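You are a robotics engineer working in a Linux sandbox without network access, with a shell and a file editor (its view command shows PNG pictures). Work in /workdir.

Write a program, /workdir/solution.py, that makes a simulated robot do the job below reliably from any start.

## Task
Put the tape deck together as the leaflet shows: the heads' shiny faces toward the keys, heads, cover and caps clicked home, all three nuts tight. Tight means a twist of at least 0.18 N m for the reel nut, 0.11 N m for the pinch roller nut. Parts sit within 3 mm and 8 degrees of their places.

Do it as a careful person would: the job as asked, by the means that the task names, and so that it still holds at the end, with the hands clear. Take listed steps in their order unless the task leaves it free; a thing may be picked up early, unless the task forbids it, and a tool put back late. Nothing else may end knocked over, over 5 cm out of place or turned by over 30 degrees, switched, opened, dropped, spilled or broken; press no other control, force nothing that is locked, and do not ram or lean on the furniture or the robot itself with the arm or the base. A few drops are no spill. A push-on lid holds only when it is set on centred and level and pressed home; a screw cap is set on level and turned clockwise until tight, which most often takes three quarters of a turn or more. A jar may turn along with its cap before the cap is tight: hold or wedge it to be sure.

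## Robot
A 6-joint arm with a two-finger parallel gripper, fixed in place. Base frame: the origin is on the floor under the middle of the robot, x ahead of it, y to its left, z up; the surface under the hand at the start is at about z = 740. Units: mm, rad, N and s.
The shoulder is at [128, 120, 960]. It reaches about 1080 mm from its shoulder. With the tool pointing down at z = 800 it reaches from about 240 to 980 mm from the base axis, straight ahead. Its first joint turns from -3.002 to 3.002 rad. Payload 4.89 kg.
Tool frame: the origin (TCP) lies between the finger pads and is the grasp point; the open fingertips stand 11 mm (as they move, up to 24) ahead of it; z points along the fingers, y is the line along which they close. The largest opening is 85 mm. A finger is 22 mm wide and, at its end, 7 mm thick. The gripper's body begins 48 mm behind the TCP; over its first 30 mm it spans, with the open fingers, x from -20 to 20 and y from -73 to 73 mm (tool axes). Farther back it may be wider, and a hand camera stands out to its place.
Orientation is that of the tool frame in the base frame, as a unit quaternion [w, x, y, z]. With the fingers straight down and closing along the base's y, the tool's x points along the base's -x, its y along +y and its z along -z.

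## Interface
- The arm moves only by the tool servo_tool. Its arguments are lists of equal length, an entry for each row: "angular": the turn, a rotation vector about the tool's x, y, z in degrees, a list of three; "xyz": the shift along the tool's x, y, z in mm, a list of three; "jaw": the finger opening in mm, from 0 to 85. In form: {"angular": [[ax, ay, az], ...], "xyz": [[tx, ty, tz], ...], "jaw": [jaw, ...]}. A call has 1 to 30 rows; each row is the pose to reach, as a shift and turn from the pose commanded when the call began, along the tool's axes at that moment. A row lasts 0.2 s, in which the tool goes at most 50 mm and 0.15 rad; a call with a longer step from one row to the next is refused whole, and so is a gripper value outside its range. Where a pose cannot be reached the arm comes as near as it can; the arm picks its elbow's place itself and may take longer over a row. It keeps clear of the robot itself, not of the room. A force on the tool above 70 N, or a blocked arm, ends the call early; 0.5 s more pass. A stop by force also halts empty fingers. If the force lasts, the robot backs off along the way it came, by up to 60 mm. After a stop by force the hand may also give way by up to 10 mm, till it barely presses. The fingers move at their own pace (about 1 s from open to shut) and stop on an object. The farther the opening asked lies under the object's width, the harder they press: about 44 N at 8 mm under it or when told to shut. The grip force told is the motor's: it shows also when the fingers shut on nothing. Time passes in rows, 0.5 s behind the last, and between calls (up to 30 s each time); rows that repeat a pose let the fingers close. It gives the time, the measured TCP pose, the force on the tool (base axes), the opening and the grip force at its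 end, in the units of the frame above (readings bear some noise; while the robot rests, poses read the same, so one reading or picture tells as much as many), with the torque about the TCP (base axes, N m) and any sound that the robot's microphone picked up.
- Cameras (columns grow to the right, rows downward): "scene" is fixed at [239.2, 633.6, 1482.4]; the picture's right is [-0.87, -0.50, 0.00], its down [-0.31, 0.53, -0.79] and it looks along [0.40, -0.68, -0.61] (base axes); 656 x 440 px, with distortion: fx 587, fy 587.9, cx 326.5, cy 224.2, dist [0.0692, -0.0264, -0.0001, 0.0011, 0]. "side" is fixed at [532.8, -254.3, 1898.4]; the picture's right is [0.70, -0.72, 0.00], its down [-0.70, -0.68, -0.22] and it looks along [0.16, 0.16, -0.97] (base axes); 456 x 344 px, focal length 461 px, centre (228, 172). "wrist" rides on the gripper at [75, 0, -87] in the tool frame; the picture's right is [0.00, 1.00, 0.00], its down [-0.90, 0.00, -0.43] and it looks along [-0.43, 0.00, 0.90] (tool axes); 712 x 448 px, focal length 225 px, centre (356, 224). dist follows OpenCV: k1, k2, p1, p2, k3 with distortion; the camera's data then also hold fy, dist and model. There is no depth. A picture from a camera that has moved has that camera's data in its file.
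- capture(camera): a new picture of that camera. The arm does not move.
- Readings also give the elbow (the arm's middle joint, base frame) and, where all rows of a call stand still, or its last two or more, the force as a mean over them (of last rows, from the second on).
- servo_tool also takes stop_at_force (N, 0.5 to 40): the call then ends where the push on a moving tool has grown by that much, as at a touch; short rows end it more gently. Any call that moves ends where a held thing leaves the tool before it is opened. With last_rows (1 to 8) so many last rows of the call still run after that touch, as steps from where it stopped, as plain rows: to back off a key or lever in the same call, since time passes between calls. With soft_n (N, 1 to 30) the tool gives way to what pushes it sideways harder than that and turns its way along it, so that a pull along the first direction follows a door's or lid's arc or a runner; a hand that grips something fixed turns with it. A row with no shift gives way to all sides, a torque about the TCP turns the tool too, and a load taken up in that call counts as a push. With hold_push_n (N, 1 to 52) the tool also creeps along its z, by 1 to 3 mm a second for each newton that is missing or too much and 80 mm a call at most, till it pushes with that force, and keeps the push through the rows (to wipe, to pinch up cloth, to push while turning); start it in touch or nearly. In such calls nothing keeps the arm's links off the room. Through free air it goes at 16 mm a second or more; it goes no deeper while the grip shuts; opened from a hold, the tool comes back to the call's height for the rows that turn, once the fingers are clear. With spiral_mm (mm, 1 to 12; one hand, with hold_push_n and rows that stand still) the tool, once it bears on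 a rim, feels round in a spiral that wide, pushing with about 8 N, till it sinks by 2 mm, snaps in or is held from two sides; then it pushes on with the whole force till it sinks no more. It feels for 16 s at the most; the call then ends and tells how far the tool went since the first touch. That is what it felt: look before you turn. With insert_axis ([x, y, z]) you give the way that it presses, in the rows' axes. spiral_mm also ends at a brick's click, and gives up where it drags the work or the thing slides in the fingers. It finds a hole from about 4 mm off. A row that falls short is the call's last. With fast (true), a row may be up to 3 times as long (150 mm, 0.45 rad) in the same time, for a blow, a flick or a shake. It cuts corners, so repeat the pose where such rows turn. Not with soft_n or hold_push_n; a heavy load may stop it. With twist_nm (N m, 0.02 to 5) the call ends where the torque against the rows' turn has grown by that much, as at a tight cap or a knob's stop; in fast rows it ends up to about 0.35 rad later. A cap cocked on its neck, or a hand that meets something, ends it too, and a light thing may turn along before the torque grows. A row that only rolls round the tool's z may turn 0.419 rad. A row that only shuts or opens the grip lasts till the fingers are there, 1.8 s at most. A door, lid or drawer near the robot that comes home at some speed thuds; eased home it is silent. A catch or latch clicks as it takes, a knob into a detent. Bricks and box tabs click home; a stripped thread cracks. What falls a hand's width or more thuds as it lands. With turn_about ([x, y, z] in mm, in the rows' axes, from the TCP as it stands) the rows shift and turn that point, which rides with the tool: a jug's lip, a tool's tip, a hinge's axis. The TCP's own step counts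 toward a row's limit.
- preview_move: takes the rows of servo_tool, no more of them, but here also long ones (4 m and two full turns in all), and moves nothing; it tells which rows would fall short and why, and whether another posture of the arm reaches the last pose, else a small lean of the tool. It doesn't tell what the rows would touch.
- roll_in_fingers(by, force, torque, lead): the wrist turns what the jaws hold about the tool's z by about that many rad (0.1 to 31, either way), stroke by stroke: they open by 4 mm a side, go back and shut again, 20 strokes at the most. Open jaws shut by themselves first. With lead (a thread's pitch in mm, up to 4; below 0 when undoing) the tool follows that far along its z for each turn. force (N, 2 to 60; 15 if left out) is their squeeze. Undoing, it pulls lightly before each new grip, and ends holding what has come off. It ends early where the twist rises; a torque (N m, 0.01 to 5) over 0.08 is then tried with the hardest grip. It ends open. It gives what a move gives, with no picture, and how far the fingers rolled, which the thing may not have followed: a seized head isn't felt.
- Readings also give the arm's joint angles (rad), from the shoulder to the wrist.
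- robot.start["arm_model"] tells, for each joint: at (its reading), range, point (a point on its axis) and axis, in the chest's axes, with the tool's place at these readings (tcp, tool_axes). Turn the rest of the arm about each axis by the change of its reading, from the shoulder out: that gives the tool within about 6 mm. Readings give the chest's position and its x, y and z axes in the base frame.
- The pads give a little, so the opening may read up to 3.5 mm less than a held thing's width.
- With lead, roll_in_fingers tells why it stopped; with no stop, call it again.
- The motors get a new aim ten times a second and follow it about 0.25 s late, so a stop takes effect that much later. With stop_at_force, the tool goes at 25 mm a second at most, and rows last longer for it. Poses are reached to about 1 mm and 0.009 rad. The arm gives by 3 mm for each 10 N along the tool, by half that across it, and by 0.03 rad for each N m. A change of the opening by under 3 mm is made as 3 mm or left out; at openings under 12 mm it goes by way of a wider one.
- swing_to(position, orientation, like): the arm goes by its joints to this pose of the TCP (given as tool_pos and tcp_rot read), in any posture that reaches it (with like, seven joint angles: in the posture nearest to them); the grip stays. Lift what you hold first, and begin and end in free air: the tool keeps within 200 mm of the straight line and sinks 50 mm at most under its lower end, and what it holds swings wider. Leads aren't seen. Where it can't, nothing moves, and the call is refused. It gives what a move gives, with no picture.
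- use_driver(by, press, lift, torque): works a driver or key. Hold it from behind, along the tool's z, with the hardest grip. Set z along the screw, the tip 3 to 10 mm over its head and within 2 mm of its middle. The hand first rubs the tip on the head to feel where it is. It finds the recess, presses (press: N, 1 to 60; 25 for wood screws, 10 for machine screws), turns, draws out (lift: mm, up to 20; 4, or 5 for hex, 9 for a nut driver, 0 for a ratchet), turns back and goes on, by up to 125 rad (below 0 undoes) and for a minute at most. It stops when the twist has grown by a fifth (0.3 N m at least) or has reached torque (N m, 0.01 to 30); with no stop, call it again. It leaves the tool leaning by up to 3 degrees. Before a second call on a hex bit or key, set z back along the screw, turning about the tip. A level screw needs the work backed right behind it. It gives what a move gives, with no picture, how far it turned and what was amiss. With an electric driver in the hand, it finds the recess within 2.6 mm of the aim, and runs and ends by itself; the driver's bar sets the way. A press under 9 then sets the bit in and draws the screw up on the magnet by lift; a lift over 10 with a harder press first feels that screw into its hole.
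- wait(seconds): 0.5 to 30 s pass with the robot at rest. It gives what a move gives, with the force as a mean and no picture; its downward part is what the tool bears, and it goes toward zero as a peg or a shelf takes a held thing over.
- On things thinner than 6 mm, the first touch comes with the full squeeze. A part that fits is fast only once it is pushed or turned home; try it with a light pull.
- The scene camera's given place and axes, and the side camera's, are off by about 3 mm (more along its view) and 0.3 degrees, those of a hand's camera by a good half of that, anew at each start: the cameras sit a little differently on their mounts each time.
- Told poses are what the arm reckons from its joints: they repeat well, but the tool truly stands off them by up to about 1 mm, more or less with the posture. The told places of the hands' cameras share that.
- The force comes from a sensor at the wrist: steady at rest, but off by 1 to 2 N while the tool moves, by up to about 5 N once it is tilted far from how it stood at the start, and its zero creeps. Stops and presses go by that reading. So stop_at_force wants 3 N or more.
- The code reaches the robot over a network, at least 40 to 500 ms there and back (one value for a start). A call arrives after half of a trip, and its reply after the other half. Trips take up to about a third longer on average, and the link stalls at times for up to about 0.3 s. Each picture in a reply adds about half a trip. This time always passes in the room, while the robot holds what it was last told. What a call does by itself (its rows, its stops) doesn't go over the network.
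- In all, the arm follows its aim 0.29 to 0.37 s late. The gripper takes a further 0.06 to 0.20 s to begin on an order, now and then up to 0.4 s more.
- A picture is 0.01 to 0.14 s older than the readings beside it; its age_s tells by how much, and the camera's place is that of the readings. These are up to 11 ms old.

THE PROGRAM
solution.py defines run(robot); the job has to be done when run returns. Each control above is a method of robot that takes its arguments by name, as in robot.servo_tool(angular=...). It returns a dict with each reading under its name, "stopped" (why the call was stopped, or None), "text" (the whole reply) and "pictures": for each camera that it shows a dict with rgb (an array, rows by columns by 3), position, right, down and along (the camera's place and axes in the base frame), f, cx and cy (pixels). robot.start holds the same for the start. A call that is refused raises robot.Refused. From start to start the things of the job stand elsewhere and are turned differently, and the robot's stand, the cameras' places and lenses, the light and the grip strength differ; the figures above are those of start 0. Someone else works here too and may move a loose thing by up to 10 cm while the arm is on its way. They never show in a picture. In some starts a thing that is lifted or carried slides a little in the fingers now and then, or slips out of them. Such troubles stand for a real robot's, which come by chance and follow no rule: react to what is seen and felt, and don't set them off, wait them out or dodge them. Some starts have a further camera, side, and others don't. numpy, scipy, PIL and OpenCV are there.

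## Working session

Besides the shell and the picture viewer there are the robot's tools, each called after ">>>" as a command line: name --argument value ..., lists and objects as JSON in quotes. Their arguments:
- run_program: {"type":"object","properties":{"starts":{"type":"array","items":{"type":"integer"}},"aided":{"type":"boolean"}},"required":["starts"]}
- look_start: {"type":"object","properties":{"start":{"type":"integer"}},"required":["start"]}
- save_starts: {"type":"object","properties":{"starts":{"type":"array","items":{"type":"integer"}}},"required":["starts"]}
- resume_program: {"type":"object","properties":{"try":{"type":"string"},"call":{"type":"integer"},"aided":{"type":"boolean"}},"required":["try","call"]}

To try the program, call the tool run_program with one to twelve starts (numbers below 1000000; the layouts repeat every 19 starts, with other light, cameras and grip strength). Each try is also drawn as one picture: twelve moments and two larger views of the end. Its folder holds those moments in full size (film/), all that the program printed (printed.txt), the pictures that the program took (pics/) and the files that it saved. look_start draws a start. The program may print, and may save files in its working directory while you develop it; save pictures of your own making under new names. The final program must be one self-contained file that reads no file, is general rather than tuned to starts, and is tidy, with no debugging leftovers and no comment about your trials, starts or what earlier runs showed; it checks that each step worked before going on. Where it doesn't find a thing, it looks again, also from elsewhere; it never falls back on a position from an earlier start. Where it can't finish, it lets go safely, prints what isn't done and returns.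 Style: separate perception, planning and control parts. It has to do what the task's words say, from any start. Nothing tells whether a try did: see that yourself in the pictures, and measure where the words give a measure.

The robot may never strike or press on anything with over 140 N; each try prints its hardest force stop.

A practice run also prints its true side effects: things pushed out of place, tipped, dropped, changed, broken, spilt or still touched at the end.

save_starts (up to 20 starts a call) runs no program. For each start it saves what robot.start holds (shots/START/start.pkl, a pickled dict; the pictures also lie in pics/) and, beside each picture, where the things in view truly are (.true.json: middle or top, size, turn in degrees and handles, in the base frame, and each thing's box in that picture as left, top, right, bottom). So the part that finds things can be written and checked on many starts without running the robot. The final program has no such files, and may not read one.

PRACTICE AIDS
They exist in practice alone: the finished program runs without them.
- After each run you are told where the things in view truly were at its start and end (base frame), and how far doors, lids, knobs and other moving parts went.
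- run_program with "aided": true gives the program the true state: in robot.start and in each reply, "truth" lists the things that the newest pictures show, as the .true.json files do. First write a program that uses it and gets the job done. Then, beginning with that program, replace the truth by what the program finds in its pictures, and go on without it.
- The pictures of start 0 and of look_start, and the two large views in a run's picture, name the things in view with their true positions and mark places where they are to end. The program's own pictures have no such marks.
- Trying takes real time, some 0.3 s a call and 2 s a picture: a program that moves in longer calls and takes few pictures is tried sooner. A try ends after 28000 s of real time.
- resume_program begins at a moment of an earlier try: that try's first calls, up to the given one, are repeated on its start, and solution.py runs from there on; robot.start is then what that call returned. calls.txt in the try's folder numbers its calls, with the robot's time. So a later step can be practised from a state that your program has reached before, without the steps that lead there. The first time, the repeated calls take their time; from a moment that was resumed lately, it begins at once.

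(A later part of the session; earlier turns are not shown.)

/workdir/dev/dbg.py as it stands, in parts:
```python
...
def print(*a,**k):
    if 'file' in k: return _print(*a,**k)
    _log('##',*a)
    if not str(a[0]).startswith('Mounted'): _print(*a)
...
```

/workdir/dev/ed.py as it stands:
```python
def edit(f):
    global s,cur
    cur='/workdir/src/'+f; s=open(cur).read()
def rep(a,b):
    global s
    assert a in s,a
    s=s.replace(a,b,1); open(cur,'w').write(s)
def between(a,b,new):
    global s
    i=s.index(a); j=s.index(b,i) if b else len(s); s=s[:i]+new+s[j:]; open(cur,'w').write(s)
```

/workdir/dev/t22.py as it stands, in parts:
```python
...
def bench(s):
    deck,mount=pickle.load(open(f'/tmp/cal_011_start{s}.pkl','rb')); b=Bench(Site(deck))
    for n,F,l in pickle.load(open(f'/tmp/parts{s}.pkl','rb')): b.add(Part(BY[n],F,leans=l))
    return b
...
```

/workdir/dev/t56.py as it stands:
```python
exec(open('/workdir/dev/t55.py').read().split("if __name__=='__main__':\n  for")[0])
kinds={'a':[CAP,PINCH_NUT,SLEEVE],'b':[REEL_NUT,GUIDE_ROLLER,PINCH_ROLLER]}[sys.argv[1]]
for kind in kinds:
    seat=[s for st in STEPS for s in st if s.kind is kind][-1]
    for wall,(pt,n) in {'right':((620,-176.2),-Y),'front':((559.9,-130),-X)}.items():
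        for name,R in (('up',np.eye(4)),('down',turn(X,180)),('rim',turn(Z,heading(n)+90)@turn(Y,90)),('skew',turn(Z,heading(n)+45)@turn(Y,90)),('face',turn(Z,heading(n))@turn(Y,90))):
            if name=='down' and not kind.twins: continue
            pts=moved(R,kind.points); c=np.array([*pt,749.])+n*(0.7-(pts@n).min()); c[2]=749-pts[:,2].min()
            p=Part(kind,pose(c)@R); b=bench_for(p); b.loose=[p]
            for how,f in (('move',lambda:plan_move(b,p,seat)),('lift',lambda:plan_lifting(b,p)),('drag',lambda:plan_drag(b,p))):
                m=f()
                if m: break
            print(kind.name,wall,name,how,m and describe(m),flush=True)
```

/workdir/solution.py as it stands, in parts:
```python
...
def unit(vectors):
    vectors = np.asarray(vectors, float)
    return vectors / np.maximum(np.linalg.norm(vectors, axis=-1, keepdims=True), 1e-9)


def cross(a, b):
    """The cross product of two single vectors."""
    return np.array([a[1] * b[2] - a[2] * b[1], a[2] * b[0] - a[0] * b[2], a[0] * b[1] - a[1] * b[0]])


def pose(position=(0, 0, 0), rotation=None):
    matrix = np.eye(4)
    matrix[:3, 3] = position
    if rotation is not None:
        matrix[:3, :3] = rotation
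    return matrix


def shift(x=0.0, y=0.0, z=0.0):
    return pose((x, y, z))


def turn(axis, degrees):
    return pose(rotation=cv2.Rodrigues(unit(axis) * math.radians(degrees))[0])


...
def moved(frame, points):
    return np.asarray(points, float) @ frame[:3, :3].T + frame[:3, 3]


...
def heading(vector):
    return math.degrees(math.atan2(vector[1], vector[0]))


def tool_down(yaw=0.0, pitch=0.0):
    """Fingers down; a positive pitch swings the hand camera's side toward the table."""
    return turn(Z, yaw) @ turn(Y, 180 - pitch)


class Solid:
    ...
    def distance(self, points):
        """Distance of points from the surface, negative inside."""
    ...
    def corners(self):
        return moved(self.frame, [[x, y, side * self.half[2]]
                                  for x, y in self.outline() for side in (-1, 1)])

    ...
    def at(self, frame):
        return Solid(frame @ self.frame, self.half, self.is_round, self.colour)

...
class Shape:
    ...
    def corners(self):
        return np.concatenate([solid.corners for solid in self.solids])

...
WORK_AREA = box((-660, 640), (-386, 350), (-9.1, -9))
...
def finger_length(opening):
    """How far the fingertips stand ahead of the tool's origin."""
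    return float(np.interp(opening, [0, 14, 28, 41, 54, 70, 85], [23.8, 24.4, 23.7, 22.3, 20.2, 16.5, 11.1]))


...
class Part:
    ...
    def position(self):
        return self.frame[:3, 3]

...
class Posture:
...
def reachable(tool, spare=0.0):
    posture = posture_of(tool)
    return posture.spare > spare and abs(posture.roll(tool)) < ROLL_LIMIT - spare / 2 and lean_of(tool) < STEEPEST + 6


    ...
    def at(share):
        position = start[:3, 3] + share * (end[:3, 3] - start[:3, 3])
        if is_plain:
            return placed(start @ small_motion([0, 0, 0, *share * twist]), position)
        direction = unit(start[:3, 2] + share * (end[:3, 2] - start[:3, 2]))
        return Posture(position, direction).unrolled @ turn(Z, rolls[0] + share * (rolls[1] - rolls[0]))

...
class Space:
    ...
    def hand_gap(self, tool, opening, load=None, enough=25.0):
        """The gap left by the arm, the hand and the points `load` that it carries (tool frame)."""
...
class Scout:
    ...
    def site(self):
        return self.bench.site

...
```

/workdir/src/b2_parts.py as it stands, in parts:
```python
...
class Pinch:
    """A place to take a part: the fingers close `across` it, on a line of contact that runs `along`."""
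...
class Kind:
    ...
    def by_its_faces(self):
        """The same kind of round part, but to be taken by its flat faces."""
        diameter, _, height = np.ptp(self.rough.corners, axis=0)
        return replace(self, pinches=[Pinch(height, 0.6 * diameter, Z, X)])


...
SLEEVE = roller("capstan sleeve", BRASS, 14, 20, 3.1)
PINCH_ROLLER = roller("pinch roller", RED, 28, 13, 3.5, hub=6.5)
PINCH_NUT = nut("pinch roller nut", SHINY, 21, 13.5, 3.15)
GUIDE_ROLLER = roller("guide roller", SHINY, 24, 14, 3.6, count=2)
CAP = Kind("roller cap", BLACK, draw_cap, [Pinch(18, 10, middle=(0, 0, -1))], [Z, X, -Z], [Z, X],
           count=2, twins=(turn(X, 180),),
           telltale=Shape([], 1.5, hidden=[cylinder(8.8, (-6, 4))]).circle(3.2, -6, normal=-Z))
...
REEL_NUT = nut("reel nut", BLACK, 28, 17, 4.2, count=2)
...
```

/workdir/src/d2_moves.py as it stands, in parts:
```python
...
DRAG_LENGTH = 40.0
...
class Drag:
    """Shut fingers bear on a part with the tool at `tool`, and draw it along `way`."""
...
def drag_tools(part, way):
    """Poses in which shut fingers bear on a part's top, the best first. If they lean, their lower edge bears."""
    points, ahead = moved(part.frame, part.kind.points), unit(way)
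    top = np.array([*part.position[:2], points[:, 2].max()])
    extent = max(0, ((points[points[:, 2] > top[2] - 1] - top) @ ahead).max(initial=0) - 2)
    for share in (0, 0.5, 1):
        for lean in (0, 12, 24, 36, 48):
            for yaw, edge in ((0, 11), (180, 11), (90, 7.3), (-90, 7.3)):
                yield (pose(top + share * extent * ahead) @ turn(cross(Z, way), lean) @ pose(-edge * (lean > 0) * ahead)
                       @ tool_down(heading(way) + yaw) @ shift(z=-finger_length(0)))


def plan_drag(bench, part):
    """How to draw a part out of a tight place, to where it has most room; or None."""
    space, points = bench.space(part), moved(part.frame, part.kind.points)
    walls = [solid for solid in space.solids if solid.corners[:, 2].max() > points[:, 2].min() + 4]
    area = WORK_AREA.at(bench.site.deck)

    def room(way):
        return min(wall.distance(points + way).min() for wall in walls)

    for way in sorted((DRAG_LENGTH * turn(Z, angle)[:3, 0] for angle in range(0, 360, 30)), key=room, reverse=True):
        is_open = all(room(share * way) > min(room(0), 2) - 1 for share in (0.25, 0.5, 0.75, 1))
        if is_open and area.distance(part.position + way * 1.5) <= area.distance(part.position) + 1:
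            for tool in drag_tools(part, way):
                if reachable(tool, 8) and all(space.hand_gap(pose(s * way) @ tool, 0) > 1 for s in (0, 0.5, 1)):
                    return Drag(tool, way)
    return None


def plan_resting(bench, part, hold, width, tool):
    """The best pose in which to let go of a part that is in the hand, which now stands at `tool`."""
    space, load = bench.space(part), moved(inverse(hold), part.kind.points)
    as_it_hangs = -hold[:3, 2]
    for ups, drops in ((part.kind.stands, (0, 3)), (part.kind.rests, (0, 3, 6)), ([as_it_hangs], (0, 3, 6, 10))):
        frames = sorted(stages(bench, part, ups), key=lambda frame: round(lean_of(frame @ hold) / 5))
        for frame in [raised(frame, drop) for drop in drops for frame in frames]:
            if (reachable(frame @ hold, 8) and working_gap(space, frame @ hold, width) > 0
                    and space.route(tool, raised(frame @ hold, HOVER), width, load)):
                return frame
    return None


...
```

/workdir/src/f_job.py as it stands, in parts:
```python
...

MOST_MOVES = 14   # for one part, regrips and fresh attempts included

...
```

```bash
cd /workdir; python3 - <<'E'
exec(open('dev/ed.py').read())
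edit('b2_parts.py')
rep('Pinch(height, 0.6 * diameter, Z, X)','Pinch(height, 0.75 * diameter, Z, X)')
edit('d2_moves.py')
rep('.max(initial=0) - 2)','.max(initial=0) - 1)')
rep('for lean in (0, 12, 24, 36, 48):','for lean in (0, 12, 24, 36, 48, 56):')
rep('@ tool, 0) > 1 for s in (0, 0.5, 1)):','@ tool, 0) > 0.4 for s in (0, 0.5, 1)):')
edit('f_job.py')
rep('MOST_MOVES = 14 ','MOST_MOVES = 20 ')
E
cat > dev/t57.py <<'E'
s=open('/workdir/dev/t56.py').read()
s=s.replace("{'a':[CAP,PINCH_NUT,SLEEVE],'b':[REEL_NUT,GUIDE_ROLLER,PINCH_ROLLER]}","{'a':[CAP,PINCH_ROLLER],'b':[SLEEVE,REEL_NUT]}").replace("if name=='down' and not kind.twins: continue","if name in('down','up'): continue")
exec(s)
E
(timeout 280 python3 dev/t57.py a > /tmp/a.txt 2>&1 & timeout 280 python3 dev/t57.py b >/tmp/b.txt 2>&1; wait); cat /tmp/a.txt /tmp/b.txt
python3 - <<'E'
import cv2,numpy as np
ims=[cv2.imread(f'/workdir/runs/028_start{n}/film.png')[600:,640:] for n in (1009,1018,1019,1020,1021,1022,1023,1025,1026,1027)]
import glob
ims=[]
for n in (1009,1018,1019,1020,1021,1022,1023,1025,1026,1027):
    f=sorted(glob.glob(f'/workdir/runs/028_start{n}/pics/*wrist.png'))[-1]
    im=cv2.resize(cv2.imread(f),None,fx=.7,fy=.7,interpolation=cv2.INTER_AREA); cv2.putText(im,str(n),(5,25),0,.8,(0,255,255),2); ims.append(im)
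ims+= [np.zeros_like(ims[0])]*2
cv2.imwrite('/tmp/v.png',np.vstack([np.hstack(ims[i:i+3]) for i in range(0,12,3)]))
E
```

```text
roller cap right rim lift cost5.3 w12 lean15 tip[0.0, -2.1, -3.7] gap0.5 open25 -> [495.0, -281.0, 749.0] up0.0
roller cap right skew drag drag lean56 edge[1.9, -3.3, 8.8] way[20.0, -35.0]
roller cap right face drag None
roller cap front rim lift cost5.4 w12 lean15 tip[-2.1, 0.0, -3.7] gap0.4 open25 -> [455.0, -221.0, 749.0] up0.0
roller cap front skew drag drag lean36 edge[-4.4, 0.0, 8.8] way[-40.0, 0.0]
roller cap front face drag None
pinch roller right rim lift cost2.3 w13 lean15 tip[0.0, 0.5, -1.9] gap2.7 open26 -> [495.0, -281.0, 754.0] up0.0
pinch roller right skew lift cost9.0 w13 lean60 tip[-2.9, -2.9, -1.1] gap1.7 open22 -> [495.0, -281.0, 754.0] up0.0
pinch roller right face move cost16.7 w28 lean55 tip[0.0, -2.5, -1.9] gap2.2 open41 -> [495.0, -281.0, 747.0] up1.0
pinch roller front rim lift cost2.3 w13 lean15 tip[0.5, 0.0, -1.9] gap2.7 open26 -> [435.0, -221.0, 754.0] up0.0
pinch roller front skew lift cost9.0 w13 lean55 tip[-4.1, 4.1, 0.4] gap2.0 open22 -> [435.0, -221.0, 754.0] up0.0
pinch roller front face drag None
capstan sleeve right rim drag None
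capstan sleeve right skew drag drag lean48 edge[2.4, -4.1, 6.7] way[20.0, -35.0]
capstan sleeve right face move cost16.4 w14 lean55 tip[0.0, 0.1, 3.6] gap0.7 open27 -> [495.0, -281.0, 750.0] up1.0
capstan sleeve front rim lift cost8.4 w20 lean30 tip[-3.1, 0.0, -0.6] gap0.4 open33 -> [455.0, -221.0, 747.0] up0.0
capstan sleeve front skew drag drag lean36 edge[-4.2, 0.0, 6.7] way[-40.0, 0.0]
capstan sleeve front face move cost15.4 w14 lean30 tip[-3.1, 0.0, -0.6] gap3.8 open27 -> [455.0, -221.0, 750.0] up1.0
reel nut right rim lift cost2.3 w17 lean15 tip[0.0, 0.8, -2.9] gap2.6 open30 -> [495.0, -281.0, 754.0] up0.0
reel nut right skew lift cost11.4 w17 lean60 tip[-4.1, -4.1, -0.1] gap0.7 open23 -> [495.0, -281.0, 754.0] up0.0
reel nut right face move cost13.2 w28 lean30 tip[0.0, -2.3, -5.0] gap1.5 open41 -> [495.0, -281.0, 751.0] up0.9
reel nut front rim lift cost2.4 w17 lean15 tip[0.8, 0.0, -2.9] gap2.6 open30 -> [435.0, -221.0, 754.0] up0.0
reel nut front skew lift cost11.5 w17 lean60 tip[-4.1, 4.1, -0.1] gap0.6 open23 -> [435.0, -221.0, 754.0] up0.0
reel nut front face move cost13.3 w28 lean30 tip[-2.3, 0.0, -5.0] gap1.4 open41 -> [455.0, -241.0, 751.0] up0.9
```

View /tmp/v.png

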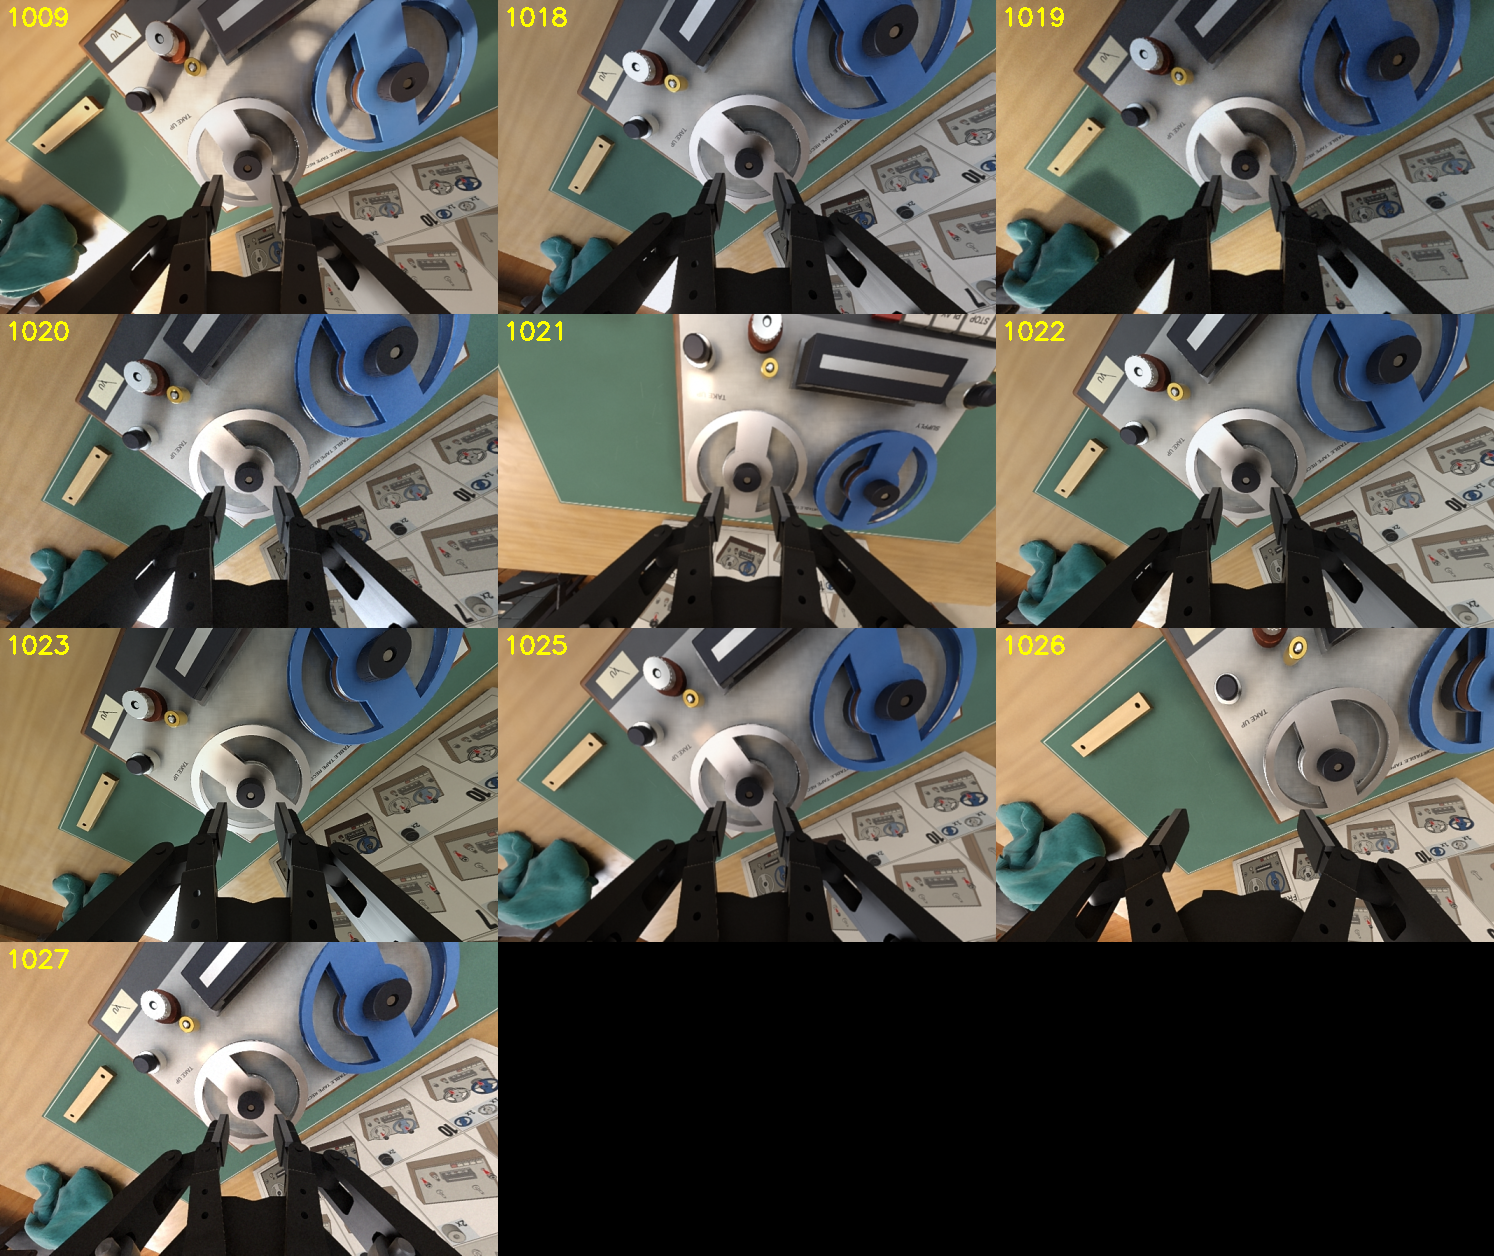

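```bash
cd /workdir; python3 - <<'E'
exec(open('dev/ed.py').read())
edit('d2_moves.py')
rep('for share in (0, 0.5, 1):\n        for lean','for offset in (0, extent / 2, extent, extent + 3):\n        for lean')
rep('pose(top + share * extent * ahead)','pose(top + offset * ahead)')
E
(timeout 280 python3 dev/t57.py a > /tmp/a.txt 2>&1 & timeout 280 python3 dev/t55.py >/tmp/b.txt 2>&1; wait); cat /tmp/a.txt /tmp/b.txt
sh build.sh; awk 'length>120' solution.py; python3 -c "import solution; print('ok')"; diff /tmp/final_v4.py solution.py
```

```text
roller cap right rim lift cost5.3 w12 lean15 tip[0.0, -2.1, -3.7] gap0.5 open25 -> [495.0, -281.0, 749.0] up0.0
roller cap right skew drag drag lean56 edge[1.9, -3.3, 8.8] way[20.0, -35.0]
roller cap right face drag drag lean48 edge[0.0, -6.0, 8.8] way[-0.0, -40.0]
roller cap front rim lift cost5.4 w12 lean15 tip[-2.1, 0.0, -3.7] gap0.4 open25 -> [455.0, -221.0, 749.0] up0.0
roller cap front skew drag drag lean36 edge[-4.4, 0.0, 8.8] way[-40.0, 0.0]
roller cap front face drag None
pinch roller right rim lift cost2.3 w13 lean15 tip[0.0, 0.5, -1.9] gap2.7 open26 -> [495.0, -281.0, 754.0] up0.0
pinch roller right skew lift cost9.0 w13 lean60 tip[-2.9, -2.9, -1.1] gap1.7 open22 -> [495.0, -281.0, 754.0] up0.0
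pinch roller right face move cost16.7 w28 lean55 tip[0.0, -2.5, -1.9] gap2.2 open41 -> [495.0, -281.0, 747.0] up1.0
pinch roller front rim lift cost2.3 w13 lean15 tip[0.5, 0.0, -1.9] gap2.7 open26 -> [435.0, -221.0, 754.0] up0.0
pinch roller front skew lift cost9.0 w13 lean55 tip[-4.1, 4.1, 0.4] gap2.0 open22 -> [435.0, -221.0, 754.0] up0.0
pinch roller front face drag drag lean36 edge[-8.5, 0.0, 13.7] way[-40.0, 0.0]
528 move None 6.0
528 lift cost6.4 w12 lean35 tip[-0.3, -2.4, -1.7] gap1.0 open25 -> [495.0, -381.0, 749.0] up0.0 5.1
528 drag drag lean48 edge[2.8, -4.9, 8.8] way[20.0, -35.0] 0.2
742 move None 4.6
742 lift cost4.1 w12 lean20 tip[-0.2, -1.8, -3.8] gap1.8 open25 -> [495.0, -381.0, 749.0] up0.0 2.5
742 drag drag lean48 edge[1.0, -1.8, 8.8] way[20.0, -35.0] 0.1
795 move None 5.0
795 lift cost2.9 w12 lean15 tip[-0.1, 1.0, -3.9] gap2.3 open25 -> [495.0, -381.0, 749.0] up0.0 0.4
795 drag drag lean36 edge[0.0, 0.0, 8.9] way[20.0, -35.0] 0.1
821 move cost18.1 w18 lean45 tip[3.2, 2.0, 1.4] gap1.8 open31 -> [495.0, -381.0, 749.0] up0.9 6.5
821 lift cost2.7 w12 lean15 tip[-0.4, 0.7, -2.9] gap2.5 open25 -> [495.0, -381.0, 749.0] up0.0 0.9
821 drag drag lean0 edge[0.0, 0.0, 8.8] way[20.0, -35.0] 0.2
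2453 solution.py
ok
8c8
< from dataclasses import dataclass, field
---
> from dataclasses import dataclass, field, replace
419a420,425
>     @cached_property
>     def by_its_faces(self):
>         """The same kind of round part, but to be taken by its flat faces."""
>         diameter, _, height = np.ptp(self.rough.corners, axis=0)
>         return replace(self, pinches=[Pinch(height, 0.75 * diameter, Z, X)])
> 
1749a1756,1761
> def takings(bench, space, kind, frames):
>     """Where a part can be taken; grips like those that went wrong before are dearer."""
>     return [Station(space, kind, frame, surcharge=3 * grips_of(kind).likeness(frame, bench.failed_grips))
>             for frame in frames]
> 
> 
1753,1758c1765
< 
<     def takings(frames):
<         return [Station(space, kind, frame, surcharge=3 * grips_of(kind).likeness(frame, bench.failed_grips))
<                 for frame in frames]
< 
<     starts = takings(look_alikes(kind, part.frame))
---
>     starts = takings(bench, space, kind, look_alikes(kind, part.frame))
1767c1774
<         waiting = takings(stages(bench, part)) if waiting is None else waiting
---
>         waiting = takings(bench, space, kind, stages(bench, part)) if waiting is None else waiting
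1778a1786,1794
> def plan_lifting(bench, part):
>     """For a round part on its rim in a tight place: the move that takes it away by its flat faces; or None."""
>     if part.kind.period or len(part.kind.rests) == 1 or abs(part.frame[2, 2]) > 0.3:
>         return None
>     space, kind = bench.space(part), part.kind.by_its_faces
>     return best_move(takings(bench, space, kind, look_alikes(kind, part.frame)),
>                      [Station(space, kind, frame, leeway=LEEWAY) for frame in stages(bench, part, [X])])
> 
> 
1800a1817,1828
> def drag_tools(part, way):
>     """Poses in which shut fingers bear on a part's top, the best first. If they lean, their lower edge bears."""
>     points, ahead = moved(part.frame, part.kind.points), unit(way)
>     top = np.array([*part.position[:2], points[:, 2].max()])
>     extent = max(0, ((points[points[:, 2] > top[2] - 1] - top) @ ahead).max(initial=0) - 1)
>     for offset in (0, extent / 2, extent, extent + 3):
>         for lean in (0, 12, 24, 36, 48, 56):
>             for yaw, edge in ((0, 11), (180, 11), (90, 7.3), (-90, 7.3)):
>                 yield (pose(top + offset * ahead) @ turn(cross(Z, way), lean) @ pose(-edge * (lean > 0) * ahead)
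>                        @ tool_down(heading(way) + yaw) @ shift(z=-finger_length(0)))
> 
> 
1805c1833
<     top, area = [*part.position[:2], points[:, 2].max()], WORK_AREA.at(bench.site.deck)
---
>     area = WORK_AREA.at(bench.site.deck)
1813,1818c1841,1843
<             for lean in (0, 12, 24, 36):
<                 tools = [pose(top) @ turn(cross(Z, way), lean) @ tool_down(yaw) @ shift(z=-finger_length(0))
<                          for yaw in heading(way) + np.array([0, 180, 90, -90])]
<                 for tool in tools:
<                     if reachable(tool, 8) and min(space.hand_gap(pose(s * way) @ tool, 0) for s in (0, 0.5, 1)) > 1:
<                         return Drag(tool, way)
---
>             for tool in drag_tools(part, way):
>                 if reachable(tool, 8) and all(space.hand_gap(pose(s * way) @ tool, 0) > 0.4 for s in (0, 0.5, 1)):
>                     return Drag(tool, way)
2304c2329
< MOST_MOVES = 14   # for one part, regrips and fresh attempts included
---
> MOST_MOVES = 20   # for one part, regrips and fresh attempts included
2366a2392,2393
>             if move := plan_lifting(bench, part):
>                 return part, move
```

```bash
cd /workdir; python3 - <<'E'
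exec(open('dev/ed.py').read())
edit('d2_moves.py')
between('def drag_tools(part, way):','def plan_resting','''def bearing_tools(place, way):
    """Poses in which shut fingers bear on a place: upright, or leaning toward `way` with their lower edge on it."""
    return [pose(place) @ turn(cross(Z, way), lean) @ pose(-edge * (lean > 0) * unit(way))
            @ tool_down(heading(way) + yaw) @ shift(z=-finger_length(0))
            for lean in range(0, 57, 8) for yaw, edge in ((0, 11), (180, 11), (90, 7.3), (-90, 7.3))]


def plan_drag(bench, part):
    """How to draw a part out of a tight place, to where it has most room; or None."""
    space, points = bench.space(part), moved(part.frame, part.kind.points)
    walls = [solid for solid in space.solids if solid.corners[:, 2].max() > points[:, 2].min() + 4]
    top, area = [*part.position[:2], points[:, 2].max()], WORK_AREA.at(bench.site.deck)

    def room(way):
        return min(wall.distance(points + way).min() for wall in walls)

    def is_open(way):
        return (all(room(share * way) > min(room(0), 2) - 1 for share in (0.25, 0.5, 0.75, 1))
                and area.distance(part.position + way * 1.5) <= area.distance(part.position) + 1)

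    ways = filter(is_open, (DRAG_LENGTH * turn(Z, angle)[:3, 0] for angle in range(0, 360, 30)))
    choices = [(3 * offset - room(way), top + offset * unit(way), way) for way in ways for offset in (0, 2, 4, 7)]
    for _, place, way in sorted(choices, key=lambda choice: choice[0]):
        for tool in bearing_tools(place, way):
            if reachable(tool, 8) and all(space.hand_gap(pose(s * way) @ tool, 0) > 0.4 for s in (0, 0.5, 1)):
                return Drag(tool, way)
    return None


''')
E
(timeout 280 python3 dev/t57.py a > /tmp/a.txt 2>&1 & timeout 280 python3 dev/t57.py b >/tmp/b.txt 2>&1; wait); cat /tmp/a.txt /tmp/b.txt | grep -v -E " (lift|move) "
sh build.sh; awk 'length>120' solution.py; python3 -c "import solution; print('ok')"
```

```text
roller cap right skew drag drag lean56 edge[2.0, -3.5, 8.8] way[20.0, -35.0]
roller cap right face drag drag lean48 edge[0.0, -4.0, 8.8] way[-0.0, -40.0]
roller cap front skew drag drag lean32 edge[-4.0, 0.0, 8.8] way[-40.0, 0.0]
roller cap front face drag None
pinch roller front face drag None
capstan sleeve right rim drag drag lean48 edge[0.0, -4.0, 6.7] way[-0.0, -40.0]
capstan sleeve right skew drag drag lean56 edge[1.0, -1.7, 6.7] way[20.0, -35.0]
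capstan sleeve front skew drag drag lean40 edge[-0.0, 0.0, 6.7] way[-40.0, 0.0]
2452 solution.py
ok
```

```bash
cd /workdir; python3 - <<'E'
exec(open('dev/ed.py').read())
edit('d2_moves.py')
rep('for offset in (0, 2, 4, 7)]','for offset in (0, 2, 4, 6, 9)]')
E
sed -i 's/for name,f in (.*/for name,f in (("lift",lambda:plan_lifting(b,p)),("drag",lambda:plan_drag(b,p))):/' dev/t55.py
(timeout 280 python3 dev/t57.py a > /tmp/a.txt 2>&1 & timeout 280 python3 dev/t55.py >/tmp/b.txt 2>&1; wait); grep drag /tmp/a.txt; cat /tmp/b.txt
sh build.sh; awk 'length>120' solution.py; python3 -c "import solution; print('ok')"; cp solution.py /tmp/final_v5.py; rm -rf /tmp/src_f5; cp -r src /tmp/src_f5; md5sum solution.py; pkill -f "free -m"
```

```text
roller cap right skew drag drag lean56 edge[2.0, -3.5, 8.8] way[20.0, -35.0]
roller cap right face drag drag lean48 edge[0.0, -4.0, 8.8] way[-0.0, -40.0]
roller cap front skew drag drag lean32 edge[-4.0, 0.0, 8.8] way[-40.0, 0.0]
roller cap front face drag drag lean32 edge[-9.0, 0.0, 8.8] way[-40.0, 0.0]
pinch roller front face drag drag lean0 edge[-9.0, 0.0, 13.7] way[-40.0, 0.0]
528 lift cost6.4 w12 lean35 tip[-0.3, -2.4, -1.7] gap1.0 open25 -> [495.0, -381.0, 749.0] up0.0 4.3
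528 drag drag lean56 edge[2.0, -3.5, 8.8] way[20.0, -35.0] 0.7
742 lift cost4.1 w12 lean20 tip[-0.2, -1.8, -3.8] gap1.8 open25 -> [495.0, -381.0, 749.0] up0.0 1.5
742 drag drag lean48 edge[1.0, -1.7, 8.8] way[20.0, -35.0] 0.3
795 lift cost2.9 w12 lean15 tip[-0.1, 1.0, -3.9] gap2.3 open25 -> [495.0, -381.0, 749.0] up0.0 0.5
795 drag drag lean40 edge[0.0, -0.0, 8.9] way[20.0, -35.0] 0.3
821 lift cost2.7 w12 lean15 tip[-0.4, 0.7, -2.9] gap2.5 open25 -> [495.0, -381.0, 749.0] up0.0 0.4
821 drag drag lean0 edge[0.0, 0.0, 8.8] way[20.0, -35.0] 0.4
2452 solution.py
ok
67f00af21b77cb93f929a8beb74b9a99  solution.py
```

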